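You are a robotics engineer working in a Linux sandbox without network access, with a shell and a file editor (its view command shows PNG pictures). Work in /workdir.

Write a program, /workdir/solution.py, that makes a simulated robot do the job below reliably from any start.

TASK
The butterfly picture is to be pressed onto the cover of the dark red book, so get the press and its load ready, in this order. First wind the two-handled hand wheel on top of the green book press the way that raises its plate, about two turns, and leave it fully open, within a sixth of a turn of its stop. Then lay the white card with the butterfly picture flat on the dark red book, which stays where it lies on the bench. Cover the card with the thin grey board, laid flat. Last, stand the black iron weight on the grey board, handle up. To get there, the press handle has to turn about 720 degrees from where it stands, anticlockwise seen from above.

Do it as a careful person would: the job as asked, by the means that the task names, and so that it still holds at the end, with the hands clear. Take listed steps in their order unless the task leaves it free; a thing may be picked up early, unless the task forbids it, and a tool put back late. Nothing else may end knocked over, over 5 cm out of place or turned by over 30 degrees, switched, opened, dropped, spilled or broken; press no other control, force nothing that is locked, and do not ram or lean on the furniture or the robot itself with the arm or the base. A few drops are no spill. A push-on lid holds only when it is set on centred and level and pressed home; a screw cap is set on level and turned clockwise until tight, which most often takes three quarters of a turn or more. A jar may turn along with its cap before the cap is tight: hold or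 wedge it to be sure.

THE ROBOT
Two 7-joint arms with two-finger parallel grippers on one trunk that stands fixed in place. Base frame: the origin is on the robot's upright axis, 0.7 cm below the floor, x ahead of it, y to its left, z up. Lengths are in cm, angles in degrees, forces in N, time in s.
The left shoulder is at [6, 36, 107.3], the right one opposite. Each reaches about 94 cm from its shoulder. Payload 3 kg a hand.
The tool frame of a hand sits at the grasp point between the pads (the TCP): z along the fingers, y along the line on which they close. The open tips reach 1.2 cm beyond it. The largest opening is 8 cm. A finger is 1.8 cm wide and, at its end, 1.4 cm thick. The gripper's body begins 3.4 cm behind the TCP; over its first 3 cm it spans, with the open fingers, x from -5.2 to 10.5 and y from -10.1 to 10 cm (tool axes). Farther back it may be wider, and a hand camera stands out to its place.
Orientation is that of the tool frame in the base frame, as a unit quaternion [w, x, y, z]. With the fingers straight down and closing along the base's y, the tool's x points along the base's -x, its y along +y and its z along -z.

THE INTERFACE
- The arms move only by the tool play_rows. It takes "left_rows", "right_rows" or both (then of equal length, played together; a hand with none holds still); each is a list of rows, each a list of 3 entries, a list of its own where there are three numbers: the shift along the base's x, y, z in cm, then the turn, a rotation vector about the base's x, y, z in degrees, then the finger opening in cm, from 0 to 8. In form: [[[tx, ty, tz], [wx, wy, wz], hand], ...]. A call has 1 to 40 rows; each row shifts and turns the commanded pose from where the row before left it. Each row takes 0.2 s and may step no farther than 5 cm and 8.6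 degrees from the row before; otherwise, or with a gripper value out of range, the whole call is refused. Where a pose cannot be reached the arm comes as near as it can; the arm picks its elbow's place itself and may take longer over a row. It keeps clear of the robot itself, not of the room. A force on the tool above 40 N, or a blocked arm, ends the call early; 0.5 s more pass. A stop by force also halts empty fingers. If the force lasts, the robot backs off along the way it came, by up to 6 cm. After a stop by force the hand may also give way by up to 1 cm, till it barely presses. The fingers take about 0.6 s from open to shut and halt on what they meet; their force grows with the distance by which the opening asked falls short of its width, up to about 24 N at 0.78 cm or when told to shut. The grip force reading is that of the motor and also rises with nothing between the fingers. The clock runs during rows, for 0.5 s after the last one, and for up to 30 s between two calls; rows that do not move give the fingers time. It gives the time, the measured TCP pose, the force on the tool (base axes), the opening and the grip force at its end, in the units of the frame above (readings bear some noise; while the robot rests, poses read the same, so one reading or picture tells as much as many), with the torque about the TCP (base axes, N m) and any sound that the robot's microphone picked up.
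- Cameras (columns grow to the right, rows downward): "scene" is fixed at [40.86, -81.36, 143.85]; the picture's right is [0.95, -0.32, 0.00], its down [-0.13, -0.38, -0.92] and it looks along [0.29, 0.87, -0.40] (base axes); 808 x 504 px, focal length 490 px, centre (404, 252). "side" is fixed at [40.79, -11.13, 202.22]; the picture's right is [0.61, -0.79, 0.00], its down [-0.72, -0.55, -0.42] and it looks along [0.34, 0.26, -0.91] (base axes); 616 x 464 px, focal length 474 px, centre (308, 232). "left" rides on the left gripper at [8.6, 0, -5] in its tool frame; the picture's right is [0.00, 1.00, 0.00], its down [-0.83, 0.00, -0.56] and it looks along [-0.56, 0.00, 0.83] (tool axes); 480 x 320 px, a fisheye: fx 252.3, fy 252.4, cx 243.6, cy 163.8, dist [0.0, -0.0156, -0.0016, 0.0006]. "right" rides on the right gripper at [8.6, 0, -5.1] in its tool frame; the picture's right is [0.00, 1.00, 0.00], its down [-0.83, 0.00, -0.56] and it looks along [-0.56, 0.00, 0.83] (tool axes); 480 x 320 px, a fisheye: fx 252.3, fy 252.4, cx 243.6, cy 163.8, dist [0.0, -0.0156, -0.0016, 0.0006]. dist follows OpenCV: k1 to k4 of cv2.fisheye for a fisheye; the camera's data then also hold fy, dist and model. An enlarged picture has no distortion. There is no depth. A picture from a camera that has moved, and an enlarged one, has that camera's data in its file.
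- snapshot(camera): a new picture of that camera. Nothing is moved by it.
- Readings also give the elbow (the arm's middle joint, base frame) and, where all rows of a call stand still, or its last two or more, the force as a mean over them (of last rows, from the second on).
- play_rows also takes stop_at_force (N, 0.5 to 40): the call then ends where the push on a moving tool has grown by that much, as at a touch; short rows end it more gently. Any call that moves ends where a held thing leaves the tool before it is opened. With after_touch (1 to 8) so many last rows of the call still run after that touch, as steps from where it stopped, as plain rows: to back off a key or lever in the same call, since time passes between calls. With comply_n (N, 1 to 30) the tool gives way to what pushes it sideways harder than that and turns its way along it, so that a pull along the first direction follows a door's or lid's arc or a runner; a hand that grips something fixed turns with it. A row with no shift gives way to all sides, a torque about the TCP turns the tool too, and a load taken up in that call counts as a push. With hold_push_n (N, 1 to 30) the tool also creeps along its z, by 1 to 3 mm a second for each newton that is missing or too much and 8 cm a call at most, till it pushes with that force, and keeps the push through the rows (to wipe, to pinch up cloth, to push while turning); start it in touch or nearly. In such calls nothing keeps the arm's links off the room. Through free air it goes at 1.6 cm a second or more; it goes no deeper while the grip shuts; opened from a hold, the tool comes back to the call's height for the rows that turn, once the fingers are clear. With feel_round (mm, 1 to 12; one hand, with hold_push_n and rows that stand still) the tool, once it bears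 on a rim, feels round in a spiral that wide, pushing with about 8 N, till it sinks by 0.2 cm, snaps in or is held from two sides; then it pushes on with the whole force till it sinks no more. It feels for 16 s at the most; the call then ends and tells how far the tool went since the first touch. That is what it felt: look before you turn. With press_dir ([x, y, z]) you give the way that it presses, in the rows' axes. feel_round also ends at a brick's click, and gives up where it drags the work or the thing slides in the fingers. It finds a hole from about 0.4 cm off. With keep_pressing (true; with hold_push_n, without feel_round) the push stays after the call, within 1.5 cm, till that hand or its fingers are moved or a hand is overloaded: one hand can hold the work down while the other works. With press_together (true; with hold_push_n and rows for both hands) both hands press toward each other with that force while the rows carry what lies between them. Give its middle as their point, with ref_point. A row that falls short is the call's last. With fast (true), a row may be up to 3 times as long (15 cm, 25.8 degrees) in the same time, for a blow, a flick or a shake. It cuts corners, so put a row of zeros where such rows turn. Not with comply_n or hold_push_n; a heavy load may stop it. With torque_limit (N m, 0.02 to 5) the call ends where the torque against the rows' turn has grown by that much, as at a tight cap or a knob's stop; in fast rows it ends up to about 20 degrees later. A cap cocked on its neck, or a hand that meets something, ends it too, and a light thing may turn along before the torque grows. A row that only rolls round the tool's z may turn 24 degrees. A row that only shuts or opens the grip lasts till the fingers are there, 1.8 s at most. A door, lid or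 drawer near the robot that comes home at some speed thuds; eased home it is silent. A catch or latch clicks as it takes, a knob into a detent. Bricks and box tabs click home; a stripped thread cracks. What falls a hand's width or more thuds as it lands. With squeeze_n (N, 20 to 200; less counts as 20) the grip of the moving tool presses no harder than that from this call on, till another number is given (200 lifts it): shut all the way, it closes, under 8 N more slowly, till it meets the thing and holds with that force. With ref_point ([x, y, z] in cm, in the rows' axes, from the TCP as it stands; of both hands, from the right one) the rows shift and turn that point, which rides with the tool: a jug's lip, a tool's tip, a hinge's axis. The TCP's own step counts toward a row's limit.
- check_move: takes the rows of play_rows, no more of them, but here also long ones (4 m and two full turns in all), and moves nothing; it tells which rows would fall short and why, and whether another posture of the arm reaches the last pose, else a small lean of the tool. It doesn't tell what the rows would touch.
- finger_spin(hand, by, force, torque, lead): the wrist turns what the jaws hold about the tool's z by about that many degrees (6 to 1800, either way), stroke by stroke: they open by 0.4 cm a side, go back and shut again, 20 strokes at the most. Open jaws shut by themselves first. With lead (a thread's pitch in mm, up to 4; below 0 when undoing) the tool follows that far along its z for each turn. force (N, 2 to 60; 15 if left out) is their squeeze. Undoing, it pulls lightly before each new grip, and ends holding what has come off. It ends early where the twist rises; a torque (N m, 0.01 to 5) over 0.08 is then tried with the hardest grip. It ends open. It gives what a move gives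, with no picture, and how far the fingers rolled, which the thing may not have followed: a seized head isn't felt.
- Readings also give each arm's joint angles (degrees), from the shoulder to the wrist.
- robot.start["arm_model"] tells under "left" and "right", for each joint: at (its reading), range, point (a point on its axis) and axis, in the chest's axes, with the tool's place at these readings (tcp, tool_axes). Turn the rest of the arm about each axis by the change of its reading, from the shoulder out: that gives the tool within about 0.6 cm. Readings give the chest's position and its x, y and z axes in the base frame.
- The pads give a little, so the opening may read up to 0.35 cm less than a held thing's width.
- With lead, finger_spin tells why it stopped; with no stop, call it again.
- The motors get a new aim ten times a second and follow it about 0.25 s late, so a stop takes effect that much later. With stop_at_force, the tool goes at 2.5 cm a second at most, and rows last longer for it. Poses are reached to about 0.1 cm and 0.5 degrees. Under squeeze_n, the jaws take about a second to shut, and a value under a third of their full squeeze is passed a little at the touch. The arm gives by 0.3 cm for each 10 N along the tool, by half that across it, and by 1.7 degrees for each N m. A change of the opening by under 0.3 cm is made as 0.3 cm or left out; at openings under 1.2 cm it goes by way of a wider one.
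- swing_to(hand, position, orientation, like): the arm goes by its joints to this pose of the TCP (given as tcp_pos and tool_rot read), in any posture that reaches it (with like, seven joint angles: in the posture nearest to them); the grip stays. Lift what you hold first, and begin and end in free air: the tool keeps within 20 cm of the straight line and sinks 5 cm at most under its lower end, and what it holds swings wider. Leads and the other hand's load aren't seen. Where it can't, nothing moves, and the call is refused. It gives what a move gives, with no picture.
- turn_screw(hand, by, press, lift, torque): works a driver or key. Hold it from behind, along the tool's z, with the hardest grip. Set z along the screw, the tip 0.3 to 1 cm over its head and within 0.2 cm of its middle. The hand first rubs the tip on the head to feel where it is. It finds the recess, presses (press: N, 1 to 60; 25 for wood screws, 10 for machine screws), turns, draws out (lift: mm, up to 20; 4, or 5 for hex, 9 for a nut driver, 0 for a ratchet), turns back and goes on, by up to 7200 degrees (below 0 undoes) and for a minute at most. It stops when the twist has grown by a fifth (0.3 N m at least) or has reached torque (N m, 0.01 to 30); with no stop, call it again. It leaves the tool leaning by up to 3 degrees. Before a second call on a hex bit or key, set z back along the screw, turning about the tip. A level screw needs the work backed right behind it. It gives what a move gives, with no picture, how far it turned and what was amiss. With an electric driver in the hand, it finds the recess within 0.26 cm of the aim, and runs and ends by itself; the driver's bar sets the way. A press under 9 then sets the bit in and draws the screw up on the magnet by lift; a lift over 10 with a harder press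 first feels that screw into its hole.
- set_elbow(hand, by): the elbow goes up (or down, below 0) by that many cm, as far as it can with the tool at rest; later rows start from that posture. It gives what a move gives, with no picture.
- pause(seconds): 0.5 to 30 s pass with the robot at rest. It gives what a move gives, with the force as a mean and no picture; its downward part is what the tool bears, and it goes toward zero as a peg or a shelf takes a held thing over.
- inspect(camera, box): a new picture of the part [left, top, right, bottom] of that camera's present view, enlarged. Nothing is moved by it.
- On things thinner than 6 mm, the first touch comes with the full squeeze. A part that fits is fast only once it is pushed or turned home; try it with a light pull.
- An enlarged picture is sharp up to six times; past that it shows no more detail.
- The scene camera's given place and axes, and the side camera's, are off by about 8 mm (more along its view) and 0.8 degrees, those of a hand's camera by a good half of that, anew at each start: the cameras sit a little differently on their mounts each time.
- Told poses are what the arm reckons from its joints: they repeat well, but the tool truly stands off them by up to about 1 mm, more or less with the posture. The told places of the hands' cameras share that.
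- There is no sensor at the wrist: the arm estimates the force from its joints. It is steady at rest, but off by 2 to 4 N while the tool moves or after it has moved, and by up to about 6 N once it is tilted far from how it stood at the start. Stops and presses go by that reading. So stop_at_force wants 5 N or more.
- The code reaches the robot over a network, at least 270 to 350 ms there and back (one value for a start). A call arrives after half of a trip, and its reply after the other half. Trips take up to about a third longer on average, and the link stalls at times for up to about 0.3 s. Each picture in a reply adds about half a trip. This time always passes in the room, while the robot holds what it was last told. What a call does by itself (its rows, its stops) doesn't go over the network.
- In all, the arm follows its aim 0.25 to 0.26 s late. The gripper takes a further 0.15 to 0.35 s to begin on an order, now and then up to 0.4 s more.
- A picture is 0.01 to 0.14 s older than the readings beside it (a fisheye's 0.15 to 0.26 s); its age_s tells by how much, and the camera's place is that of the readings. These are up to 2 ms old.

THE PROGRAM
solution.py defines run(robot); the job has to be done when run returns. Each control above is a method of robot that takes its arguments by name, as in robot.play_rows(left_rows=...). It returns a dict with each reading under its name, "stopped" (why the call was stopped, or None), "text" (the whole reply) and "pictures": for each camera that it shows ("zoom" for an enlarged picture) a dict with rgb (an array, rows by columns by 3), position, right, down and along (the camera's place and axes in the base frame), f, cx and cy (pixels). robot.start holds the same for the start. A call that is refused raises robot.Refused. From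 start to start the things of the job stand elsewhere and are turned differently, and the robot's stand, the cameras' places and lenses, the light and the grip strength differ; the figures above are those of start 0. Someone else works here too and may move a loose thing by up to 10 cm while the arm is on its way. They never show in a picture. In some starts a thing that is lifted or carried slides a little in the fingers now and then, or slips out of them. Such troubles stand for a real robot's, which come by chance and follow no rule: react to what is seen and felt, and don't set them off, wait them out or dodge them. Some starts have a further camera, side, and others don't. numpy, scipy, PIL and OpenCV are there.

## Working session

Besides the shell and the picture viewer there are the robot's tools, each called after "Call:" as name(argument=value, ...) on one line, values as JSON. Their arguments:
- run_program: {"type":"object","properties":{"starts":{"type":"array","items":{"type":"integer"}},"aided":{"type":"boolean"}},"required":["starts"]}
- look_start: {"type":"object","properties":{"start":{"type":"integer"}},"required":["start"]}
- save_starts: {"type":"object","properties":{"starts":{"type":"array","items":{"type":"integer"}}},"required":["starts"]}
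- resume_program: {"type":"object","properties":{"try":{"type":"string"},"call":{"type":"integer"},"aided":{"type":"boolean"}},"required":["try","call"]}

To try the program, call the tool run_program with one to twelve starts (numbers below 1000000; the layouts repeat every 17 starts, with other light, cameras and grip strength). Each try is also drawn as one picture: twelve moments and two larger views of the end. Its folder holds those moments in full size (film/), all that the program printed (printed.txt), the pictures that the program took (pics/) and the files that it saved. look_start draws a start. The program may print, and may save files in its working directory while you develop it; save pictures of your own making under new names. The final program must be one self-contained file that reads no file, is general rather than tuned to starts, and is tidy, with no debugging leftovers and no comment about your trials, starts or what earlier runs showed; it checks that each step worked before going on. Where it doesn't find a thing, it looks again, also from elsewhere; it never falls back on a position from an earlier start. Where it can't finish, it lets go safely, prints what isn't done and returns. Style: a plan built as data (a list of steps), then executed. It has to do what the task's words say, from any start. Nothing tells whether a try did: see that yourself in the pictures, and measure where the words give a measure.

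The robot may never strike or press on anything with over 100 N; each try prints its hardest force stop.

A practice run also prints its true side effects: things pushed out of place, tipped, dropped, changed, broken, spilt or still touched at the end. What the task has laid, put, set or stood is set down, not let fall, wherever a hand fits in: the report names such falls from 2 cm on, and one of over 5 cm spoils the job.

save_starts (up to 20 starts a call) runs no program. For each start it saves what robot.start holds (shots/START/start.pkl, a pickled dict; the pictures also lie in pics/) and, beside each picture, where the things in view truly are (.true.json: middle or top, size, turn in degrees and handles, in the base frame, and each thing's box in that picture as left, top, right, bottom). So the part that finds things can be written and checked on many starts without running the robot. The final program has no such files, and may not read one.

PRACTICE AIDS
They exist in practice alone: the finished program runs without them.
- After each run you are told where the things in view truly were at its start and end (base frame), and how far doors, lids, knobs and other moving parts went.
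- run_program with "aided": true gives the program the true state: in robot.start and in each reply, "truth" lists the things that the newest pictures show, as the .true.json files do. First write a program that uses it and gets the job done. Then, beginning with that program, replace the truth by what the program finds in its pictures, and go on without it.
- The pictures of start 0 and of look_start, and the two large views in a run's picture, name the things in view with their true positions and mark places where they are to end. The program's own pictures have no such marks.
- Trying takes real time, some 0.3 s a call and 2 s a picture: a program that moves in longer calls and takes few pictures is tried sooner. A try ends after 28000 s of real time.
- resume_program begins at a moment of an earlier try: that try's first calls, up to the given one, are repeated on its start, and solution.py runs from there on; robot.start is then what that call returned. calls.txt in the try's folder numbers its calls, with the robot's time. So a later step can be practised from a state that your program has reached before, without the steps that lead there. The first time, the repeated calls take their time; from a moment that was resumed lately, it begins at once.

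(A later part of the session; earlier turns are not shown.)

```bash
cd /workdir && cat src/e_sight.py
```

```text
# ---------------------------------------------------------------- sight

# By how much a thing's lightness, warmth and redness differ from those of the bench's wood.
COLOURS = {
    "press": ((-9, -0.45), (-9, -0.2), (-9, 0.03)),
    "wheel": ((-2.0, 0.7), (0.28, 9), (-9, -0.12)),
    "book": ((-9, 0.5), (-0.6, 9), (0.33, 9)),
    "card": ((-2.0, 9), (-9, -0.25), (-0.25, 0.4)),
    "board": ((-3.0, 0.75), (-0.85, -0.22), (-0.15, 0.4)),
    "weight": ((-9, -0.1), (-0.9, -0.1), (-0.25, 0.42)),
    "pot": ((-9, -0.5), (-0.9, -0.1), (-0.25, 0.42)),
    "endpaper": ((0.45, 9), (-0.7, -0.1), (-0.25, 0.2)),
}
# What sets a solid thing off most from its surroundings.
MARKS = {"press": (-0.5, -1.2, 0), "weight": (-0.6, -1.0, 0), "wheel": (0, 1, 0), "book": (0, 0, 1)}
TRUST = {"press": 0.1, "weight": 0.08, "book": 0.3}     # bevels and shadows blur their outlines
LABEL = ((-6.8, 6.8), (-5.4, 5.4))      # where the book's pale label may be
PROFILE = np.arange(-48.0, 49.0)        # pixels across an edge, from the inside out


def tints(rgb):
    """Lightness, warmth and redness, on a logarithmic scale."""
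    return np.log(rgb + 4) @ np.array([[1 / 3] * 3, [1, 0, -1], [1, -2, 1]], np.float32).T


def likeness(name, tint):
    """From 0 to 1, how well tints suit a thing."""
    low, high = np.array(COLOURS[name], np.float32).T
    return np.clip(0.5 + np.minimum(tint - low, high - tint).min(-1) / 0.1, 0, 1)


def sample(image, pixels):
    flat = pixels.reshape(len(pixels), -1, 2).astype(np.float32)
    values = cv2.remap(image, flat, None, cv2.INTER_LINEAR)
    return values.reshape(pixels.shape[:-1] + image.shape[2:])


def lattice(xs, ys, z=0.0):
    return np.stack(np.broadcast_arrays(np.asarray(xs)[:, None], ys, z), -1)


def contour(name, box, eye):
    """Points on a thing's outline as the eye sees it, and the outline's anticlockwise direction.

    Both are in the thing's frame.
    """
    eye, rows = box.local(eye), []
    if name == "wheel":
        for grip in np.outer([-1, 1], [WHEEL_RADIUS, 0, 0]):
            left = unit(np.cross(UP, grip - eye))
            rows += [(grip + UP * height + side * 1.18 * left, -side * UP)
                     for side in (-1, 1) for height in np.linspace(3.3, 5.7, 5)]
            rows += [(grip + UP * GRIP_TOP + x * left, left) for x in (-0.2, 0, 0.2)]
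        return np.array(rows).transpose(1, 0, 2)
    for quarter in (2,) if name == "press" else range(4):
        out, along = heading(np.array([quarter, quarter + 1]) * np.pi / 2)
        depth, length = box.size[quarter % 2] / 2, box.size[1 - quarter % 2] / 2
        facing = eye @ out > depth
        if not (name == "book" and eye @ out > depth + 0.05 * eye[2]):      # spine or pages
            rows += [(out * depth + along * length * t + UP * box.size[2] * (not facing), along)
                     for t in np.linspace(-0.87, 0.87, 12)]
    return np.array(rows).transpose(1, 0, 2)


class View:
    """A picture from a hand's fisheye camera."""

    def __init__(self, scene, arm, picture):
        self.scene, self.camera, self.lens = scene, arm.name, picture
        self.eye = np.array(picture["position"], float)
        self.axes = np.array([picture[key] for key in ("right", "down", "along")], float)
        self.rgb = cv2.GaussianBlur(picture["rgb"].astype(np.float32), (0, 0), 0.7)
        self.free = self.free_pixels(arm.pose.opened(arm.width))
        self.wood = scene.wood.setdefault(self.camera, self.wood_tint())

    def free_pixels(self, pose):
        """1 where the picture shows the room, 0 on the fingers and beyond the lens's circle."""
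        free, lens = np.zeros(self.rgb.shape[:2], np.float32), self.lens
        cv2.circle(free, (int(lens["cx"]), int(lens["cy"])), int(lens["f"]), 1, -1)
        for side in (-1, 1):
            shape = [(x, side * (pose.gap / 2 + y), z) for x in (-1.1, 1.1)
                     for y, z in ((0, TIP), (FINGER, TIP), (0, -1.5), (4.0, -4.0), (0.5, -4.0))]
            hull = cv2.convexHull(self.pixels(pose.p + np.array(shape) @ pose.R.T).astype(np.int32))
            cv2.fillConvexPoly(free, hull, 0)
            cv2.polylines(free, [hull], True, 0, 30)
        return free

    def wood_tint(self):
        """The usual tint of what is warmer than most of the picture."""
        seen = tints(self.rgb[self.free > 0])
        light, warm, red = (seen - np.median(seen, axis=0)).T
        plain = (abs(light) < 0.6) & (abs(red) < 0.35)
        return np.median(seen[plain & (warm >= min(0.2, warm[plain].max()))], axis=0)

    def pixels(self, points, mean=None):
        """Where points appear, given the camera's errors."""
        lens, error = self.lens, self.scene.value(self.camera, mean) + self.scene.value("shake", mean)
        d = ((points - self.eye) @ self.axes.T - error[:3]) @ turning(error[3:])
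        r = np.hypot(d[..., :1], d[..., 1:2]) + 1e-9
        angle = np.minimum(np.arctan2(r, d[..., 2:]), 1.6)
        angle = angle * np.polyval([*lens["dist"][::-1], 1], angle ** 2)
        return d[..., :2] / r * angle * [lens["f"], lens["fy"]] + [lens["cx"], lens["cy"]]

    def tint(self, points):
        return tints(sample(self.rgb, self.pixels(points))) - self.wood

    def shows(self, points, covers=()):
        shown = sample(self.free, self.pixels(points)) > 0.99
        for box in covers:
            shown[shown] = ~box.hides(points[shown], self.eye)
        return shown

    def edges(self, name, points, directions, mean, reach):
        """Where the thing ends near each point: the pixel, the edge's normal, whether found."""
        def ahead(values, by):
            return np.roll(values, -by, axis=1)

        at = self.pixels(points, mean)
        along = self.pixels(points + 0.3 * directions, mean) - at
        normal = unit(along @ [[0, 1], [-1, 0]])
        strip = (at[:, None, None] + PROFILE[:, None, None] * normal[:, None, None]
                 + np.linspace(-1, 1, 5)[:, None] * along[:, None, None])
        rgb, free = sample(self.rgb, strip).mean(2), sample(self.free, strip).min(2) > 0.99
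        tint, rise = tints(rgb) - self.wood, np.linalg.norm(ahead(rgb, 1) - ahead(rgb, -1), axis=2)
        limit = reach * self.lens["f"] / np.linalg.norm(points - self.eye, axis=1, keepdims=True)
        good = ((rise >= ahead(rise, -1)) & (rise > ahead(rise, 1)) & ahead(free, -3)
                & ahead(free, 3) & (np.abs(PROFILE) < np.minimum(limit + 1.2, 44)))
        if name in MARKS:       # the strongest step down in its mark
            inner, outer = (ahead(tint @ MARKS[name], by) for by in (-3, 3))
            good &= (inner > 0.25) & (inner - outer > 0.17)
            best = (rise * (inner - outer) * good).argmax(1)
        else:                   # the first step out of a sheet's colour
            good &= ahead(likeness(name, tint), -3) > 0.5
            good &= np.linalg.norm(ahead(tint, 2) - ahead(tint, -2), axis=2) > 0.14
            best = good.argmax(1)
        a, b, c = (rise[np.arange(len(at)), best + k] for k in (-1, 0, 1))
        offset = PROFILE[best] + np.clip((c - a) / (4 * b - 2 * a - 2 * c + 1e-3), -0.5, 0.5)
        return at + offset[:, None] * normal, normal, good.any(1)


class Sight(View):
    """Finds the things in a picture and tells the scene where they are."""
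    CELL = 0.5

    def observe(self, subject):
        """Look for the subject and for what lies well in view; gives the names of those seen."""
        scene, seen = self.scene, set()
        scene.reset("shake", 0.0)
        for name in ("press", "wheel", "book", "weight", "board", "card"):
            handy = name in LOOSE and (name not in scene.level or self.overlooks(scene.box(name)))
            if name == "card" and scene.level.get("card") and scene.level.get("board"):
                if handy and "board" in seen:
                    self.check_cover()
            elif (name == subject or handy) and self.spot(name):
                seen.add(name)
            if "press" not in scene.level:
                break
        return seen

    def overlooks(self, box):
        """Whether the camera looks down on a box steeply enough to know it for sure."""
        return unit(self.eye - box.top)[2] > 0.6

    def note_clutter(self):
        """Record the other things on the bench that the hands and loads should keep off."""
        scene = self.scene
        for name, least in (("pot", 0.45), ("endpaper", 0.75)):
            for _, box in self.search(name, 0.0, least):
                known = [scene.box(other) for other in ("press",) + LOOSE if other in scene.level]
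                if clearance(box.foot, known + scene.clutter) > 2:
                    scene.clutter.append(box)

    def check_cover(self):
        """Where the card shows beside the board and should not, it has been dragged there."""
        scene = self.scene
        book, card, board = map(scene.box, LOOSE[:3])
        points = board.world(lattice(np.arange(-13, 13, 0.2), np.arange(-11, 11, 0.2)))
        covers = self.covers("card", LEVELS["card"]) + [book.part(*LABEL, (0, LEVELS["weight"]))]
        tint = self.tint(points)
        grey = np.percentile(tint[board.distance(points) < 0.01][:, 0], 90)
        white = ((likeness("card", tint) > 0.5) & (tint[..., 0] > grey + 0.15)
                 & (book.distance(points) < 0.2) & self.shows(points, covers))
        local, half = card.local(points[white])[:, :2], np.array(card.size[:2]) / 2
        beyond = local - np.clip(local, -half, half)
        if np.sum(np.abs(beyond).max(1) > 0.3) > 25:
            low, high = np.percentile(beyond, [3, 97], axis=0)
            shift = np.minimum(low, 0) + np.maximum(high, 0)
            scene.expect("card", card.shifted(shift @ card.axes[:2]), LEVELS["card"])

    def covers(self, name, level):
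        """What may hide a thing at this level, or be mistaken for it."""
        scene, margin = self.scene, 0.3 if name in LOOSE else 3.0
        if "press" not in scene.level:
            return []
        boxes = [scene.box("press").part(*ranges) for ranges in PRESS[(name == "press"):]]
        for other in set(LOOSE) & set(scene.level) - {name}:
            box = scene.box(other)
            if scene.level[other] > level or box.size[2] > level + 1:
                boxes.append(replace(box, size=np.add(box.size, [margin, margin, 0])))
        return boxes

    def guesses(self, name):
        """Where a thing may be: values, level, leeway, and the share of its outline to be found."""
        scene = self.scene
        old = scene.box(name) if name in scene.level else None
        leeway, share = (1.3, 0.2) if name in LOOSE else (3.0, 0.6)
        if old:
            for reach in (0.35, leeway):
                yield scene.value(name).copy(), scene.level[name], reach, share
            shown = self.shows(old.outline(), self.covers(name, scene.level[name]))
            if name == "press" or shown.mean() < 0.6:
                return
        if name == "wheel":
            yield self.wheel_guess(), 0.0, leeway, 0.6
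            return
        levels = {0.0, LEVELS.get(name, 0.0) * ("book" in scene.level)}
        found = [(*match, level) for level in levels for match in self.search(name, level, 0.35)]
        for _, box, level in sorted(found, key=lambda match: -match[0]):
            if self.overlooks(box) or name == "press":
                yaw = old.yaw + wrap(box.yaw - old.yaw, np.pi) if old else box.yaw
                yield [*box.foot[:2], yaw], level, leeway, 0.6

    def wheel_guess(self):
        """The wheel's rise, and the bearing at which most brass lies on its two grips."""
        wheel = self.scene.box("wheel")
        yaws = wheel.yaw + np.arange(-90, 90) * DEG
        radii = WHEEL_RADIUS + np.arange(-2.0, 2.1, 0.5)[:, None]
        grips = (wheel.foot + np.outer(np.arange(GRIP_TOP), UP)[:, None]
                 + np.concatenate([radii, -radii]) * heading(yaws[:, None, None]))
        brass = likeness("wheel", self.tint(grips)).sum((1, 2))
        return self.scene.value("wheel")[0], yaws[brass.argmax()]

    def search(self, name, level, least):
        """The best matches of a thing's shape in a view from above, each as score and box."""
        scene, size = self.scene, np.array(SIZES[name])
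        if name == "press":
            frame, ranges = Box(UP * scene.value("height"), 0.0, size), ((20, 120), (-90, 110))
        else:
            frame, ranges = scene.bench, ((0, 55), (-95, 27))
        height = size[2] if name == "book" else min(size[2], 3.0) / 2
        points = frame.world(lattice(*(np.arange(*r, self.CELL) for r in ranges), level + height))
        evidence = 2 * likeness(name, self.tint(points)) - 1
        evidence *= self.shows(points, self.covers(name, level))
        if np.sum(evidence > 0) * self.CELL ** 2 < 0.2 * size[0] * size[1]:
            return []
        count = int(np.hypot(*size[:2] / 2 + 2) / self.CELL)
        cells = lattice(*[np.arange(-count, count + 1) * self.CELL] * 2)
        yaws, scores = np.arange(-90, 90, 5) * DEG, []
        for yaw in yaws:
            local = Box(np.zeros(3), yaw, size).local(cells)
            outside = (np.abs(local) - size / 2)[..., :2].max(-1)
            rim = (outside > 0) & (outside < 2) & ((local[..., 0] < 0) | (name != "press"))
            kernel = 0.6 * (outside < 0) / np.sum(outside < 0) - 0.4 * rim / rim.sum()
            scores.append(cv2.filter2D(evidence, -1, kernel, borderType=cv2.BORDER_CONSTANT))
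        best, turn = np.max(scores, axis=0), frame.yaw + yaws[np.argmax(scores, axis=0)]
        if level:
            book = scene.box("book")
            best *= np.all(np.abs(book.local(points)[..., :2]) < np.array(book.size[:2]) / 2, -1)
        found = []
        while best.max() > least and len(found) < 3:
            peak = np.unravel_index(best.argmax(), best.shape)
            found.append((best[peak], Box(points[peak] - UP * height, turn[peak], SIZES[name])))
            best[np.linalg.norm(points - points[peak], axis=-1) < size[1] / 2] = 0
        return found

    def spot(self, name):
        """Find a thing by its edges, where it was or else anywhere. True if it is seen."""
        scene = self.scene
        for values, level, leeway, share in self.guesses(name):
            trial = scene.copy()
            trial.reset(name, values, level)
            misses = self.trace(trial, name, leeway, share)
            if misses:
                moved = scene.level.get(name) != level or absorb(scene, misses)[2] > 30
                mean, cov, _ = absorb(trial if moved else scene, misses, TRUST.get(name, 1.0))
                before = scene.box(name) if name in scene.level else None
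                scene.mean, scene.cov, scene.level[name] = mean, cov, level
                if name == "book" and moved and before:
                    scene.carry_along(before)
                return True
        return False

    def trace(self, scene, name, leeway, share):
        """Fit a thing's outline to the edges. Gives their misses as a function of the state."""
        def misses(state):
            off = self.pixels(scene.box(name, state).world(local), state) - pixel
            return (np.sum(off * normal, axis=1) * scale / np.hypot(0.15, 0.9 * scale))[found]

        mean, covers = scene.mean, self.covers(name, scene.level[name])
        for reach in [r for r in (3.0, 2.0, 1.3, 0.7, 0.35, 0.15) if r <= leeway]:
            box = scene.box(name, mean)
            local, directions = contour(name, box, self.eye)
            points = box.world(local)
            scale = np.linalg.norm(points - self.eye, axis=1) / self.lens["f"]
            shown = self.shows(points, covers)
            pixel, normal, found = self.edges(name, points, directions @ box.axes, mean, reach)
            found &= shown
            if found.mean() < share / 2:
                return None
            mean = absorb(scene, misses, state=mean, robust=True)[0]
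        # Over the floor, in deep shade and at a shaded foot, an edge need not show.
        due = found | (shown & (scene.bench.local(points)[:, 0] > 0) & (self.tint(points)[:, 0] > -1.5)
                       & ((local[:, 2] > 0) | (name != "weight")))
        lengthwise = np.abs(directions[:, 0]) > 0.5
        self.note(name, box, points, shown, due, found, pixel, mean)
        fits = found.mean() >= share and all(found[sides].sum() >= 0.6 * due[sides].sum() - 1
                                             for sides in (lengthwise, ~lengthwise))
        return misses if fits and self.has_face(name, scene.box(name, mean), covers) else None

    def note(self, *a):
        pass

    def has_face(self, name, box, covers):
        """Whether the top of a box looks like the thing; of the sheets, the card has a picture."""
        face = box.world(lattice(*[np.linspace(-0.4, 0.4, 15)] * 2, 1.0) * box.size)
        tint = self.tint(face)[self.shows(face, covers)]
        if name == "wheel" or len(tint) < 50:
            return name in MARKS
        self.note2(name, np.ptp(np.percentile(tint[:, 1], [10, 90])), likeness(name, tint).mean())
        patterned = np.ptp(np.percentile(tint[:, 1], [10, 90])) > 0.28
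        return likeness(name, tint).mean() > 0.4 and (name in MARKS or patterned == (name == "card"))


def absorb(scene, misses, trust=1.0, state=None, robust=False):
    """The scene's mean and covariance after a measurement, and how unlikely that change was."""
    state = scene.mean if state is None else state
    for _ in range(2):
        miss = misses(state)
        slopes = np.array([misses(state + step) - miss for step in 1e-4 * np.eye(len(state))]).T / 1e-4
        miss, weight = miss + slopes @ (scene.mean - state), np.full(len(miss), trust)
        for _ in range(8 if robust else 1):
            spread = slopes @ scene.cov @ slopes.T + np.diag(1 / weight)
            pull = -slopes.T @ np.linalg.solve(spread, miss)
            weight = 1 / (1 + (2 * (miss + slopes @ scene.cov @ pull)) ** 2)
        state = scene.mean + scene.cov @ pull
    shared = slopes @ scene.cov
    return state, scene.cov - shared.T @ np.linalg.solve(spread, shared), pull @ scene.cov @ pull
```

```bash
cd /workdir && cat src/f_ways.py src/g_robot.py
```

```text
# ---------------------------------------------------------------- ways of the hand

STROKE = 31 * DEG           # the wheel's turn in one hold
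SCOOP_PITCH = 30 * DEG      # a sheet is carried at this slant
SCOOP_DEPTH = 2.3           # how far the lower finger reaches under it
TOUCH_GAP = 0.08            # after a touch the finger tips rest about this far up
INSET = 1.9                 # an overhanging sheet keeps its middle this far on the bench


def rolled(R, roll):
    """With roll -1, the same grip with the camera on the other side."""
    return R * [roll, roll, 1]


def hover(pose, back=20.0):
    """The pose from which the hand's camera sees what the fingers are to meet."""
    return pose.shifted(pose.R @ [1.5, 0.0, -back]).opened(8.0)


def on_tips(point, R, gap):
    """The pose in which the lowest edges of the fingers lie on either side of the point."""
    tips = finger_points(Pose(np.zeros(3), R, gap))
    return Pose(point - tips[tips[:, 2] < tips[:, 2].min() + 0.01].mean(0), R, gap)


def glide(places):
    """A sheet's way through the places. Where it turns much, it circles to ease the friction."""
    way = [places[0]]
    for a, b in zip(places, places[1:]):
        shift, turn = b.foot - a.foot, b.yaw - a.yaw
        loops = max(0, int((abs(turn) / (2.5 * DEG) - np.linalg.norm(shift)) / 3 + 0.85))
        for t in np.linspace(0, 1, 8 * loops + int(np.linalg.norm(shift) / 2) + 2)[1:]:
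            sway = 0.5 * np.sin(np.pi * t) ** 0.3 * heading(2 * np.pi * loops * t) * (loops > 0)
            way.append(replace(a, foot=a.foot + shift * t + sway, yaw=a.yaw + turn * t))
    return way


def riding(pose, box, places):
    """The poses of a hand that keeps its place on a box while that goes through the places."""
    return [Pose(place.world(box.local(pose.p)), turning(UP * (place.yaw - box.yaw)) @ pose.R, pose.gap)
            for place in places]


@dataclass
class Hold:
    """How a sheet is held: at which edge, where along it, and how the hand is turned."""
    quarter: int
    aside: float
    skew: float
    roll: int

    def pose(self, box, tilt, gap):
        """The hand under the near edge of a sheet that rests on its far edge at this tilt."""
        yaw, length = box.yaw + self.quarter * np.pi / 2, box.size[self.quarter % 2]
        normal = slope(yaw, SCOOP_PITCH - np.pi / 2)
        z = turning(normal * self.skew) @ slope(yaw, SCOOP_PITCH)
        edge = (box.foot + heading(yaw) * length / 2 - slope(yaw, tilt) * length
                + heading(yaw + np.pi / 2) * self.aside)
        p = edge + normal * gap / 2 + slope(yaw, SCOOP_PITCH) * SCOOP_DEPTH - z * TIP
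        return Pose(p, tool_axes(z, normal * self.roll), gap)

    def ahead(self, box):
        return heading(box.yaw + self.quarter * np.pi / 2)

    def pick(self, box):
        """Come under an overhanging sheet and tip it up between the fingers."""
        under = self.pose(box, 0, 7.0).shifted(-0.7 * UP)
        before = under.shifted(-3.5 * unit(under.R[:, 2] * [1, 1, 0]))
        return ([before.shifted(17 * UP).opened(8.0), before.shifted(6 * UP), before, under]
                + [self.pose(box, tilt * DEG, gap)
                   for tilt, gap in ((0, 7.0), (10, 4.5), (20, 2.0), (30, 1.3))])

    def put(self, box):
        """Set the far edge down, let the near edge sink, and draw the finger out."""
        way = [self.pose(box, SCOOP_PITCH, 0.0)]
        for tilt in np.arange(28, 0, -0.25):
            pose = self.pose(box, tilt * DEG, min(8.0, 1.3 + (30 - tilt) * 0.35))
            if finger_points(pose)[:, 2].min() < box.foot[2] + 0.35:
                break
            way.append(pose)
        out = way[-1].shifted(-3.8 * self.ahead(box))
        return way[:1] + way[1:-1:16] + [way[-1], out, out.shifted(15 * UP)]


def carry_way(places, book, low, high):
    """A load's way through the places: low above its start until it nears the book, then high."""
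    flat = [replace(a, foot=np.append((a.foot + (b.foot - a.foot) * t)[:2], places[0].foot[2]),
                    yaw=a.yaw + (b.yaw - a.yaw) * t)
            for a, b in zip(places, places[1:]) for t in np.linspace(0, 1, 11)]
    rise = max(0, ([apart(box, [book]) < 2.0 for box in flat] + [True]).index(True) - 1)
    high += max(0, places[-1].foot[2] - places[0].foot[2])
    return ([box.shifted(min(low, high) * UP) for box in flat[:rise + 1]]
            + [box.shifted(high * UP) for box in flat[rise:]])


def weight_grip(box, yaw, pitch, roll, gap):
    """The pose that pinches the weight's handle; yaw counts from the handle's direction."""
    z = slope(box.yaw + yaw, pitch)
    R = tool_axes(z, roll * np.cross(z, heading(box.yaw)))
    return Pose(box.foot + UP * WEIGHT_BAR + 0.2 * z, R, gap)


def wheel_grip(wheel, angle, yaw, pitch, gap):
    """The pose that holds the brass grip at this bearing from the wheel's axis."""
    return Pose(wheel.foot + heading(angle) * WHEEL_RADIUS + UP * (GRIP_TOP - 1.3),
                leaning(yaw, pitch), gap)


# ---------------------------------------------------------------- choosing, going and looking

STEEP_LOOKS = ((90, 1), (75, 1), (75, -1), (60, -1), (45, -1))     # the hand's pitch and roll
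LEVEL_LOOKS = ((45, 1), (32, 1), (58, 1), (20, 1))


@dataclass
class Choice:
    """An option that an arm can carry out, and the posture in which it begins."""
    score: float
    arm: Arm
    option: tuple
    first: Pose
    posture: np.ndarray
    swing: bool


class Worker:
    """Both arms, with what they know of the scene."""

    def __init__(self, robot):
        self.robot, self.scene, self.seen = robot, Scene(), set()
        self.arms = [Arm(robot, "left"), Arm(robot, "right")]
        self.rest = {arm: self.rest_posture(arm) for arm in self.arms}
        self.active = None
        self.doubts = set()

    @staticmethod
    def rest_pose(arm):
        return Pose(arm.chain.shoulder + [30.0, -6.0, 24.0], leaning(0.0, 90 * DEG), 8.0)

    def rest_posture(self, arm):
        return arm.chain.solve(self.rest_pose(arm), arm.q[None], 30)[0][0]

    def other(self, arm):
        return self.arms[1 - self.arms.index(arm)]

    def straight(self, arm, pose, other):
        """The posture in which the hand arrives if it goes straight to the pose, if it can."""
        way, boxes = [arm.pose, pose], self.scene.obstacles()
        if hand_room(subdivide(way), boxes) < min(4.0, hand_room([arm.pose], boxes) - 0.1):
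            return np.empty((0, 7))
        ease, q = arm.chain.follow(way, arm.q[None], boxes, other)
        return q[ease > 0.25]

    def rate(self, arm, poses, boxes):
        """How well the arm can run through the poses: score, first posture, need of a swing."""
        if not all(arm.chain.may_reach(pose) for pose in poses):
            return -np.inf, None, False
        other = self.other(arm).chain.bulk(self.rest[self.other(arm)])
        direct = self.straight(arm, poses[0], other)
        q = np.concatenate([direct, arm.chain.postures(poses[0])])
        if not len(q):
            return -np.inf, None, False
        effort = 0.1 + 0.05 * np.abs(q - arm.q).max(1)
        effort[:len(direct)] = 0
        ease, _ = arm.chain.follow(poses, q, boxes, other)
        score = np.where(ease > 0, np.minimum(ease / 0.6, 1) - effort, -np.inf)
        return score.max(), q[score.argmax()], score.argmax() >= len(direct)

    def choose(self, options, build, arms=None, but=()):
        """The best of the (cost, *option) tuples; build turns an option into stretches of poses."""
        best, boxes, rated = None, self.scene.obstacles(*but), 0
        for cost, *option in sorted(options, key=lambda entry: entry[0]):
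            if best and best.score > 0.8 - cost - 0.004 * rated:
                break
            poses = [pose for stretch in build(*option) or () for pose in stretch]
            for arm in (arms or self.arms) if poses else ():
                score, posture, swing = self.rate(arm, poses, boxes)
                score -= cost + 0.05 * (arm is not self.active)
                rated += best is not None
                if score > (best.score if best else -np.inf):
                    best = Choice(score, arm, option, poses[0], posture, swing)
        return best

    def swing(self, arm, posture):
        other = self.other(arm)
        for q in arm.chain.route(arm.q, posture, self.scene.obstacles(), other.chain.bulk(other.q)):
            arm.swing(q)

    def park(self, arm):
        other, pose = self.other(arm), self.rest_pose(arm)
        if np.abs(arm.q - self.rest[arm]).max() < 15 * DEG:
            return
        q = self.straight(arm, pose, other.chain.bulk(other.q))
        if len(q) and np.abs(q - self.rest[arm]).max() < 15 * DEG:
            arm.move(pose)
        else:
            self.swing(arm, self.rest[arm])

    def go(self, choice):
        """Bring the chosen arm to its first pose, and the other one out of its way."""
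        if choice is None:
            raise Trouble("neither arm can get there")
        self.active = self.other(choice.arm)
        self.park(self.active)
        self.active = choice.arm
        if choice.swing:
            self.swing(choice.arm, choice.posture)
        choice.arm.move(choice.first)
        return choice.arm

    def look(self, arm, name):
        sight = Sight(self.scene, arm, self.robot.snapshot(camera=arm.name)["pictures"][arm.name])
        self.seen = sight.observe(name)
        return sight

    def look_at(self, name, point, back, side, arms=None):
        """Look for a thing at a point, from this far back, with the hand turned by about side."""
        def build(yaw, pitch, roll):
            pose = hover(Pose(point, rolled(leaning(yaw, pitch), roll), 8.0), back)
            return hand_room([pose], boxes) > 5 and [[pose]]

        boxes, yaw = self.scene.obstacles(), self.scene.bench.yaw + side
        tilts = LEVEL_LOOKS if name == "wheel" else STEEP_LOOKS
        options = [(0.008 * abs(pitch - tilts[0][0]) + 0.005 * abs(turn) + 0.1 * (roll < 0),
                    yaw + turn * DEG, pitch * DEG, roll)
                   for turn in (0, -25, 25, -50, 50) for pitch, roll in tilts]
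        return self.look(self.go(self.choose(options, build, arms)), name)

    def find(self, name):
        """Make sure where a thing is; where it is not seen, look again from elsewhere."""
        def search(points, back):
            for point, side in zip(points, cycle([0, 40 * DEG, -40 * DEG])):
                if name not in self.seen:
                    with suppress(Trouble):
                        self.look_at(name, point, back, side)

        if name in self.scene.level or name == "wheel":
            search([self.scene.box(name).top] * 3, 25)
        if name not in self.seen and name in LOOSE:
            self.scene.level.pop(name, None)
            search([self.scene.bench.world([12, y, 0]) for y in (-35, -10, -60, -10, -60, -35)], 36)
        if name not in self.seen:
            raise Lost(f"the {name} is not to be seen")
        return self.scene.box(name)

    def confirm(self, arm, name, stage):
        """Look whether a thing is still in its place. A view that fails twice is passed over."""
        before = self.scene.box(name)
        self.look(arm, name)
        now = self.scene.box(name)
        if name not in self.seen and (name, stage) not in self.doubts:
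            self.doubts.add((name, stage))
            raise Trouble(f"the {name} is not seen where it was")
        self.doubts.discard((name, stage))
        if np.linalg.norm(now.foot - before.foot) > 1.0 or abs(now.yaw - before.yaw) > 8 * DEG:
            raise Trouble(f"the {name} has moved")
        self.seen = set()

    def approach(self, name, choice, build, looks):
        """Look from the first poses of a choice, and fit the rest to where the thing is now."""
        arm, stretches = self.go(choice), None
        for stage in range(looks):
            if stretches:
                arm.move(stretches[0][stage], step=2.5)
            self.confirm(arm, name, stage)
            stretches = build(*choice.option)
            if not stretches:
                raise Trouble(f"the way to the {name} is no longer free")
        return arm, stretches

    def let_go(self):
        """Set down what the working hand holds, open it and draw it back."""
        arm = self.active
        if arm is None:
            return
        with suppress(Trouble):
            arm.settle()
            if arm.loaded and arm.holds():
                arm.move(arm.pose.shifted(-9 * UP), step=0.4, stop_at_force=6)
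        arm.loaded = False
        if hand_room([arm.pose], self.scene.obstacles()) < 5:
            with suppress(Trouble):
                arm.set_gap(max(arm.gap, arm.width + 1.6))
                arm.creep(arm.pose.shifted(-4 * arm.pose.R[:, 2]))
            with suppress(Trouble):
                arm.creep(arm.pose.shifted(12 * UP))
        with suppress(Trouble):
            arm.set_gap(8.0)
```

```bash
cd /workdir && cat src/h_job.py; cat dev/watch.py dev/show.sh
```

```text
# ---------------------------------------------------------------- the job

class Job(Worker):
    """The checks and actions that the plan is made of."""
    TURNS = 720 * DEG

    def __init__(self, robot):
        super().__init__(robot)
        self.surveyed = False
        self.landing = None         # where the way last built puts its load
        self.turned = 0.0           # how far the wheel has been wound
        self.effort = 12.0          # the push at which a stroke halts
        self.stops = []             # how far it had been wound whenever it went no farther

    # The survey

    def knows_bench(self):
        return self.surveyed

    def survey(self):
        """Find the things, and learn the cameras' errors by looking with the hands turned."""
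        for arm in self.arms:
            self.look(arm, "press")
        if "press" not in self.scene.level:
            self.seek_press()
        for arm, across in zip(self.arms[::-1], (-38, -14)):
            for side in (-55 * DEG, 55 * DEG, 0.0):
                with suppress(Trouble):
                    point = self.scene.bench.world([7, across, 0])
                    self.look_at("press", point, 30, side, [arm]).note_clutter()
        for name in (*LOOSE, "wheel"):
            if name not in self.scene.level:
                self.find(name)
        self.surveyed = True

    def seek_press(self):
        """Turn each hand where it stands until its camera shows the press."""
        for arm, turn in product(self.arms, (40, -80, 40)):
            arm.move(replace(arm.pose, R=turning(UP * turn * DEG) @ arm.pose.R))
            self.look(arm, "press")
            if "press" in self.scene.level:
                return
        raise Trouble("the press is not to be seen")

    # The wheel

    def press_is_open(self):
        """The wheel has met its stop where it should, or twice at the same place."""
        return bool(self.stops) and (
            abs(self.stops[-1] - self.TURNS) < 30 * DEG
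            or any(abs(self.stops[-1] - stop) < 10 * DEG for stop in self.stops[:-1]))

    def wind(self):
        """Take the grip on the left and bring it round the front to the right."""
        def span(yaw):
            start = wrap(self.scene.box("wheel").yaw - yaw + 25 * DEG, np.pi) - 25 * DEG
            last = start + max(self.TURNS - self.turned, 0) + 20 * DEG
            end = max(last, start + 60 * DEG) if last < 120 * DEG else 90 * DEG
            return yaw + np.pi + start, yaw + np.pi + min(end, 120 * DEG)

        def build(yaw, lean, pitch):
            start, end = span(yaw)
            arc = [wheel_grip(self.scene.box("wheel"), angle + sweep, yaw + lean + sweep, pitch, 8.0)
                   for angle in np.linspace(start, end - STROKE, 4) for sweep in (0, STROKE)]
            return [hover(arc[0], 16), hover(arc[0], 6)], arc, [hover(arc[-1], 16)]

        options = [(0.005 * abs(lean) + 0.003 * abs(pitch - 45),
                    self.scene.bench.yaw, lean * DEG - STROKE / 2, pitch * DEG)
                   for lean in (0, -10, 10) for pitch in (20, 28, 36, 45, 55, 65, 78)]
        choice = self.choose(options, build, but=["wheel"])
        arm, (entry, _, _) = self.approach("wheel", choice, build, 1)
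        yaw, lean, pitch = choice.option
        (angle, end), halts = span(yaw), 0
        arm.move(entry[1])
        while end - angle > 8 * DEG and halts < 2:
            gained, halted = self.stroke(arm, angle, end, yaw + lean, pitch, self.effort + 5 * halts)
            angle += gained
            halts = halts + 1 if halted and gained < 4 * DEG else int(halted)
            if halts and self.turned < self.TURNS - 60 * DEG and self.effort < 27:
                self.effort, halts = self.effort + 5, 0
        if halts > 1:
            self.stops.append(self.turned)
        arm.set_gap(8.0)
        arm.move(hover(arm.pose, 6), step=1.5)
        arm.move(hover(arm.pose, 10))

    def stroke(self, arm, angle, end, yaw, pitch, effort):
        """Take a fresh hold and turn hand and wheel together: the angle gained, and if it halted."""
        wheel, to_stop = self.scene.box("wheel"), self.TURNS - self.turned
        sweep = min(end - angle, STROKE)
        step = 0.25 if -STROKE < to_stop < sweep + 10 * DEG else 1.5
        arm.creep(wheel_grip(wheel, angle, yaw, pitch, max(arm.gap, 4.4)))
        free = arm.pose.opened(0.0)
        arm.set_gap(0.0)
        if not 1.7 < arm.width < 3.2:
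            raise Trouble("the wheel's grip is not in the hand")
        # Shutting pulls the hand onto the grip's true circle; the rows count from where it was.
        wheel = wheel.shifted(heading(angle) * ((arm.pose.p - free.p) @ heading(angle)))
        arm.pose = free
        arc = [wheel_grip(wheel.shifted(UP * WHEEL_LEAD * a / (2 * np.pi)), angle + a, yaw + a, pitch, 0.0)
               for a in np.linspace(0, sweep, 7)[1:]]
        try:
            halted = arm.move(*arc, step=step, stop_at_force=effort)
        finally:
            gained = wrap(bearing(arm.pose.p - wheel.foot) - angle)
            self.turned += gained
            self.scene.turn_wheel(gained)
        arm.set_gap(4.4)
        return gained, halted

    # The card and the board

    def goal(self, name, base):
        """Where a thing belongs on its base, with the least turn from how it lies."""
        box, under = self.scene.box(name), self.scene.box(base)
        period = np.pi / 2 if base == "book" else np.pi
        return Box(under.top, box.yaw + wrap(under.yaw - box.yaw, period), box.size)

    def lies_on(self, name, base, off, askew):
        box, goal = self.find(name), self.goal(name, base)
        return (np.linalg.norm(box.foot - goal.foot) < off and abs(box.yaw - goal.yaw) < askew * DEG)

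    def lay(self, name, base):
        """Do the next thing that brings a sheet onto its base: drag, carry or centre it."""
        box, bench = self.find(name), self.scene.bench
        if self.scene.level[name] > 0:
            return self.slide(name, lambda: [self.goal(name, base)])
        build = partial(self.transfer_way, name, base)
        if bench.local(box.foot)[0] < 6:
            choice = self.choose(self.transfer_options(name, base, [(0, None)]), build)
            if choice and choice.score > 0.2:
                return self.transfer(name, choice, build)
        ways = self.edge_ways(name)
        starts = [(cost, places[-1]) for cost, places in ways]
        choice = self.choose(self.transfer_options(name, base, starts), build)
        if choice is None:
            raise Trouble(f"no way to pick the {name} up")
        self.slide(name, lambda: next(way for _, way in ways if way[-1] is choice.option[0]))

    def edge_ways(self, name):
        """Ways to drag a sheet to an overhang, each with its cost."""
        box, bench = self.scene.box(name), self.scene.bench
        inward, across, _ = bench.local(box.foot)
        low = [other for other in self.scene.obstacles("bench", "wheel")
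               if abs(other.foot[2] - bench.foot[2]) < 0.5]
        slack = [min(0.6, apart(box, [other]) - 0.1) for other in low]

        def price(places):
            way = [replace(a, foot=a.foot + (b.foot - a.foot) * t, yaw=a.yaw + (b.yaw - a.yaw) * t)
                   for a, b in zip([box] + places, places) for t in np.linspace(0.1, 1, 10)]
            depth = [max(0, need - min(apart(step, [other]) for step in way))
                     if apart(box, [other]) < 25 else 0 for other, need in zip(low, slack)]
            return sum(d * (0.1 if other.size[2] < 1 else 1) for d, other in zip(depth, low))

        ways = []
        square = wrap(bench.yaw - box.yaw, np.pi / 2)
        turns = [0.0] + [square + k * 22.5 * DEG for k in range(-5, 6)]
        for turn, aside in product(turns, (0, -3, 3, -7, 7, -13, 13)):
            end = Box(bench.world([INSET, across + aside, 0]), box.yaw + turn, box.size)
            vias = [[], [replace(box, foot=bench.world([INSET + 1, across, 0]))],
                    [replace(box, foot=bench.world([inward, across + aside, 0]))]]
            harm, places = min(((price(via + [end]) + 0.03 * len(via), via + [end]) for via in vias),
                               key=lambda entry: entry[0])
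            if harm < 0.5:
                ways.append((harm + 0.005 * abs(turn) / DEG + 0.01 * abs(aside), places))
        return ways

    def transfer_options(self, name, base, starts):
        """Holds and final turns for a sheet at each (cost, start); None is where it lies."""
        bench, under = self.scene.bench, self.scene.box(base)
        ends = np.arange(4) * np.pi / 2 if base == "book" else (0, np.pi)
        for (cost, start), quarter, end in product(starts, range(4), ends):
            box = start or self.scene.box(name)
            oblique = wrap(box.yaw + quarter * np.pi / 2 - bench.yaw) / DEG
            final = wrap(under.yaw + end + quarter * np.pi / 2 - bench.yaw) / DEG
            if abs(oblique) > 62 or abs(final) > 115:
                continue
            aside = np.clip(oblique / 15, -2.5, 2.5)
            for skew, roll in product((0, -15, 15, -30, 30), (1, -1)):
                yield (cost + 0.002 * abs(oblique) + 0.002 * abs(final) + 0.003 * abs(skew),
                       start, Hold(quarter, aside, skew * DEG, roll), end)

    def transfer_way(self, name, base, start, hold, end):
        """The poses to pick a sheet up, carry it and put it down; short of its goal if need be."""
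        margin = 0.75 if start else 0.4
        start, under, bench = start or self.scene.box(name), self.scene.box(base), self.scene.bench
        boxes, book = self.scene.obstacles(), self.scene.box("book")

        def fits(poses, fingers=0.25):
            return hand_room(poses, boxes) > fingers and hand_room(poses, boxes, False) > 0.7

        pick = hold.pick(start)
        if not fits(pick[:4] + subdivide(pick[4:]), margin):
            return None
        goal = Box(under.top, start.yaw + wrap(under.yaw + end - start.yaw), start.size)
        for short in (0.0, 1.5, 3.0, 4.0):
            place = goal.shifted(-short * hold.ahead(goal))
            put = hold.put(place)
            far = book.local(place.foot + hold.ahead(goal) * goal.size[hold.quarter % 2] / 2)
            if np.all(np.abs(far[:2]) < np.array(book.size[:2]) / 2 - 1.2) and fits(put):
                break
        else:
            return None
        via = replace(place, foot=bench.world([bench.local(start.foot)[0] + 2.5,
                                               bench.local(place.foot)[1], 0]))
        for low, high in ((1.0, 1.0), (9.0, 1.0), (9.0, 3.5)):
            places = carry_way([start, via, place], book, low, high)
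            carry = [hold.pose(box, SCOOP_PITCH, 0.0) for box in places]
            if fits(carry) and clearance(np.concatenate([b.outline() for b in places]), boxes).min() > 0.6:
                self.landing = place
                return pick, carry, put
        return None

    def transfer(self, name, choice, build):
        arm, (pick, carry, put) = self.approach(name, choice, build, 2)
        arm.creep(*pick[2:])
        self.scene.expect(name, self.scene.box(name), 0.0)
        self.carry(arm, name, carry)
        arm.move(put[0], step=0.4)
        arm.loaded = False
        self.scene.expect(name, self.landing, LEVELS[name])
        arm.move(*put[1:-1], step=0.4)
        arm.move(put[-1], step=2.0)
        self.look(arm, name)

    def carry(self, arm, name, poses):
        arm.set_gap(0.0)
        arm.loaded = True
        if not arm.holds():
            raise Trouble(f"the {name} is not in the hand")
        arm.move(*poses, step=1.5, turn=4 * DEG)
        if not arm.holds():
            raise Trouble(f"the {name} has slipped out")

    def slide(self, name, places):
        """Press on a sheet with both finger tips and drag it through the places."""
        def course(share):
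            way = glide([self.scene.box(name)] + places())
            return way[:int(share * len(way)) + 1]

        def build(share, inward, yaw, pitch, roll, gap):
            way = course(share)
            spot = way[-1].top + heading(bench.yaw) * inward
            poses = riding(on_tips(spot, rolled(leaning(yaw, pitch), roll), gap), way[-1], way)
            tips = spot + np.outer([-1, 1], poses[-1].R[:, 1]) * (gap + FINGER) / 2
            if (np.any(np.abs(way[-1].local(tips)[:, :2]) > np.array(way[-1].size[:2]) / 2 - 0.8)
                    or bench.local(tips)[:, 0].min() < 1.5 and not raised
                    or hand_room(poses, boxes) < 0.1 + 0.3 * (not raised)
                    or hand_room(poses, self.scene.obstacles(), False) < 1.0):
                return None
            return [hover(poses[0]), poses[0].shifted(3 * UP)], poses, [hover(poses[-1])]

        bench, raised = self.scene.bench, self.scene.level[name] > 0
        boxes = self.scene.obstacles("bench")
        turn = places()[-1].yaw - self.scene.box(name).yaw
        options = [(0.004 * (90 - pitch) + 0.002 * abs(side - share * turn / 2 / DEG)
                    + 0.03 * (6.5 - gap + abs(inward - 1)) + 0.05 * (roll < 0) + 0.5 * (1 - share),
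                    share, inward, bench.yaw + side * DEG, pitch * DEG, roll, gap)
                   for share in (1.0, 0.5) for inward in ((0.0,) if raised else (1.0, 2.2, 0.0))
                   for gap in (6.5, 4.5, 2.0) for side in (0, -15, 15, -30, 30, -50, 50, -70, 70)
                   for pitch, roll in ((90, 1), (78, 1), (78, -1), (62, -1), (48, -1))]
        choice = self.choose(options, build)
        arm, (entry, poses, _) = self.approach(name, choice, build, 1)
        arm.move(entry[1], step=2.5)
        if not arm.move(poses[0].shifted(-1.2 * UP), step=0.3, stop_at_force=6):
            raise Trouble(f"the fingers did not meet the {name}")
        height = finger_points(arm.pose)[:, 2].min() - TOUCH_GAP
        if height > self.scene.box(name).top[2] + 1.0:
            raise Trouble(f"something is in the way above the {name}")
        self.confirm(arm, name, "touch")
        self.scene.touched(name, height)
        way = course(choice.option[0])
        way = [box.shifted(UP * (way[0].foot[2] - box.foot[2])) for box in way]
        self.scene.expect(name, way[-1], self.scene.level[name])
        arm.move(arm.pose, arm.pose, *riding(arm.pose, way[0], way),
                 step=0.5, turn=3 * DEG, hold_push_n=6, press_dir=[0, 0, -1])
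        arm.move(arm.pose.shifted(3 * UP), step=0.8)
        arm.move(hover(arm.pose, 17))
        self.look(arm, name)

    # The weight

    def stand(self, name, base):
        """Take the weight by its handle and set it down on the middle of its base."""
        def build(yaw, pitch, roll, turn):
            box, boxes = self.scene.box(name), self.scene.obstacles(name)
            goal = Box(self.scene.box(base).top, box.yaw + turn, box.size)
            places = carry_way([box, goal], self.scene.box("book"), 1.5, 1.5)
            take, put = (weight_grip(at, yaw, pitch, roll, 3.8) for at in (box, goal))
            carry = [weight_grip(at, yaw, pitch, roll, 0.0) for at in places]
            entry, leave = ([hover(pose), pose.shifted(-5 * pose.R[:, 2]).opened(6.0), pose] for pose in (take, put))
            if (min(hand_room(subdivide(entry), boxes + [box]), hand_room(carry, boxes),
                    hand_room(subdivide(leave), boxes + [goal])) < 0.5
                    or clearance(np.concatenate([at.outline() for at in places]), boxes).min() < 0.5):
                return None
            self.landing = goal
            return entry, carry, leave[::-1]

        box, bench = self.find(name), self.scene.bench
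        square = self.goal(name, base).yaw - box.yaw
        turns = [(0.0, square), (0.1, square - np.sign(square) * np.pi),
                 (0.15, wrap(square, np.pi / 2)), (0.2, 0.0), (0.25, 0.6), (0.25, -0.6)]
        options = [(cost + 0.005 * (90 - pitch) + 0.001 * (abs(side) + abs(turn) / DEG),
                    bench.yaw + side * DEG - box.yaw, pitch * DEG, roll, turn)
                   for pitch in (90, 75, 60, 45, 35, 27) for roll in (1, -1) for cost, turn in turns
                   for side in (range(-60, 61, 15) if pitch < 90 else [0])]
        arm, (entry, carry, leave) = self.approach(name, self.choose(options, build), build, 2)
        arm.creep(entry[2])
        self.scene.expect(name, self.scene.box(name), 0.0)
        self.carry(arm, name, carry)
        if not arm.move(leave[0].shifted(-1.0 * UP).opened(0.0), step=0.25, stop_at_force=6):
            raise Trouble(f"the {name} did not meet the {base}")
        arm.loaded = False
        self.scene.expect(name, self.landing, LEVELS[name])
        arm.set_gap(3.8)
        arm.move(leave[1], step=0.8)
        arm.move(leave[2])
        self.look(arm, name)

    # The end

    def hands_are_clear(self):
        return all(np.linalg.norm(arm.pose.p - self.rest_pose(arm).p) < 10 for arm in self.arms)

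    def clear_hands(self):
        for arm in self.arms:
            self.park(arm)


@dataclass
class Step:
    """A part of the job: act is repeated until done says that it holds."""
    words: str
    done: object
    act: object
    tries: int


def plan(job):
    return [
        Step("find the press and its load", job.knows_bench, job.survey, 3),
        Step("wind the press fully open", job.press_is_open, job.wind, 12),
        Step("lay the card on the book", partial(job.lies_on, "card", "book", 0.6, 4),
             partial(job.lay, "card", "book"), 20),
        Step("cover the card with the board", partial(job.lies_on, "board", "card", 0.25, 1.5),
             partial(job.lay, "board", "card"), 24),
        Step("stand the weight on the board", partial(job.lies_on, "weight", "board", 1.2, 90),
             partial(job.stand, "weight", "board"), 8),
        Step("take the hands clear", job.hands_are_clear, job.clear_hands, 2),
    ]


def carry_out(job, step):
    """Work at a step until it holds. True if it does."""
    for left in range(step.tries, -1, -1):
        try:
            if step.done():
                return True
            if left:
                step.act()
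        except (Trouble, job.robot.Refused) as trouble:
            print(f"{step.words}: {trouble}")
            job.let_go()
            if isinstance(trouble, Lost):
                break
    return False


def run(robot):
    job = Job(robot)
    steps = plan(job)
    for done, step in enumerate(steps):
        if not carry_out(job, step):
            with suppress(Trouble):
                job.clear_hands()
            print("Not done: " + "; ".join(rest.words for rest in steps[done:]))
            return
        print(f"Done: {step.words}")
# ---- development wrapper: logs to log.txt and keeps the looks
import pickle as _pk, time as _time
np.set_printoptions(precision=2,suppress=True,linewidth=200)
_NAMES={'press handle':'wheel','mounted butterfly drawing':'card','red book':'book','cover board':'board','iron weight':'weight'}
TRUTH={}; LOOKS=[]; _LOG=[]; CLOCK=[0,0]
def log(*a):
    _LOG.append('[%d t%.0f c%.0f] '%(CLOCK[1],CLOCK[0],_time.process_time())+' '.join(map(str,a)))
    if ECHO: print(_LOG[-1],flush=True)
ECHO=False
class Spy:
    def __init__(s,r):
        s.r=r; s.start=r.start; s.Refused=r.Refused; s.note(r.start)
    def note(s,rep):
        CLOCK[0]=rep.get('t',CLOCK[0]); s.last=rep
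        s.fresh={_NAMES[t['name']]:t for t in rep.get('truth') or () if t['name'] in _NAMES}; TRUTH.update(s.fresh)
    def __getattr__(s,n):
        def f(**k):
            rep=getattr(s.r,n)(**k); CLOCK[1]+=1; s.note(rep)
            if rep.get('stopped') and 'as was asked' not in rep['stopped']: log('  STOP',n,rep['stopped'][:150])
            snd=[l for l in rep.get('text','').split('\n') if 'heard' in l.lower()]
            if snd: log('  SOUND',snd)
            return rep
        return f
def _wrap(cls,name,after=None,before=None):
    old=getattr(cls,name)
    def new(self,*a,**k):
        if before: before(self,*a,**k)
        try: r=old(self,*a,**k)
        except Trouble as e:
            if name in('wind','lay','stand','survey','lies_on'): log('TROUBLE',name,e)
            raise
        if after: after(self,r,*a,**k)
        return r
    setattr(cls,name,new)
def _fmt(o):
    if isinstance(o,Hold): return 'Hold(q%d a%.1f s%.0f r%d)'%(o.quarter,o.aside,o.skew/DEG,o.roll)
    if isinstance(o,Box): return _bx(o)
    return '%.2f'%o if isinstance(o,float) else str(o)
def _bx(b): B=JOB[0].scene.bench; return '(%.2f %.2f %.2f %.1f)'%(*B.local(b.foot),wrap(b.yaw-B.yaw,np.pi)/DEG)
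JOB=[None]
def truebox(n):
    t=TRUTH[n]
    if n=='wheel':
        h=np.array(t['handles']); return Box(np.array(t['pivot']),bearing(h[0]-h[1]),SIZES[n])
    return Box(np.array(t['centre'][:2]+[t['foot_top_z'][0]]),t['yaw']*DEG+(np.pi/2 if n in('book','board') else 0),SIZES[n])
_ST=[None]
def _looked(self,r,arm,subject):
    rep=self.robot.last; out=[]
    if 'pictures' in rep and rep['pictures']:
        pic=rep['pictures'][arm.name]; pic=pic and dict(pic,rgb=cv2.imencode('.png',pic['rgb'])[1])
        LOOKS.append(dict(pic=pic,name=arm.name,pose=(arm.pose.p,arm.pose.R,arm.width),truth=dict(TRUTH),fresh=list(self.robot.fresh),call=CLOCK[1],subject=subject,state=_ST[0]))
    for n in sorted(self.seen):
        if n=='press': continue
        b=self.scene.box(n); s=n+_bx(b)
        if n in self.robot.fresh and not getattr(self.scene,'cheat',0):
            t=truebox(n); s+='e[%.2f %.2f %.2f %.1f]'%(*(b.foot-t.foot),wrap(b.yaw-t.yaw,np.pi)/DEG)
        if n=='wheel' and n in TRUTH: s+='now %s turned %.0f'%(TRUTH[n]['now'],self.turned/DEG)
        out.append(s)
    log(' look',arm.name,*out)
    if subject not in self.seen and subject!='press': log('  MISSED',subject,len(LOOKS)-1)
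_wrap(Worker,'look',_looked,before=lambda s,*a:_ST.__setitem__(0,(s.scene.mean.copy(),s.scene.cov.copy(),dict(s.scene.level))))
_wrap(Worker,'choose',lambda s,c,o,b,*a,**k:log(' choose',getattr(b,'func',b).__qualname__.split('.')[1],c and ('%.2f'%c.score,c.arm.name,'swing %.0f'%(np.abs(c.posture-c.arm.q).max()/DEG) if c.swing else '',' '.join(map(_fmt,c.option)))))
for _n in('wind','lay','stand','survey','lies_on'): _wrap(Job,_n)
_wrap(Job,'slide',before=lambda s,n,p:log('slide',n,_bx(s.scene.box(n)),'->',*map(_bx,p())))
_wrap(Job,'transfer',before=lambda s,n,*a:log('transfer',n))
_wrap(Job,'stand',before=lambda s,*a:log('stand'))
_wrap(Job,'carry',after=lambda s,r,arm,n,p:log(' carried',n,arm.width,arm.squeeze,arm.force,'to',_bx(s.landing)))
_wrap(Scene,'touched',before=lambda s,n,h:log(' touched',n,'%.2f'%(h-s.box(n).top[2])))
_wrap(Arm,'swing',after=lambda s,r,q:np.abs(q-s.q).max()>6*DEG and log('  swing err %.0f'%(np.abs(q-s.q).max()/DEG)))
_F=[]
_wrap(Scene,'turn_wheel',before=lambda s,g:JOB[0] and _F.append('%.0f:%s%.1f'%(g/DEG,np.round(JOB[0].active.force@Box(0,bearing(JOB[0].active.pose.p-s.box('wheel').foot),0).axes.T).astype(int),JOB[0].active.width)))
_wrap(Job,'wind',after=lambda s,r:(log('stroke turned %.0f effort %.0f'%(s.turned/DEG,s.effort),np.degrees(s.stops),*_F),_F.clear()))
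_wrap(Job,'__init__',before=lambda s,r:JOB.__setitem__(0,s))
_run=run
def run(robot):
    try: _run(Spy(robot))
    finally:
        if all(n in TRUTH for n in LOOSE) and JOB[0]: log('TRUE',*[n+str(truebox(b).local(truebox(n).foot))+'%.0f/%s'%(wrap(truebox(n).yaw-truebox(b).yaw,np.pi)/DEG,TRUTH[n].get('tilt')) for b,n in zip(LOOSE,LOOSE[1:])],'wheel',TRUTH['wheel']['now'])
        log('end'); open('log.txt','w').write('\n'.join(_LOG)+'\n'); _pk.dump(LOOKS,open('looks.pkl','wb'))
#!/bin/bash
# compact log: show.sh rundir
grep -v -e 'choose look_at' $1/log.txt | awk '/ look /{l=$0; next} {if(l!=""&&ENVIRON["L"]!="")print l; l=""; print}' | sed -E "s/; the commanded pose is now the measured one//; s/ c[0-9]+\]/]/; s/'//g" | cut -c1-${W:-200}
```

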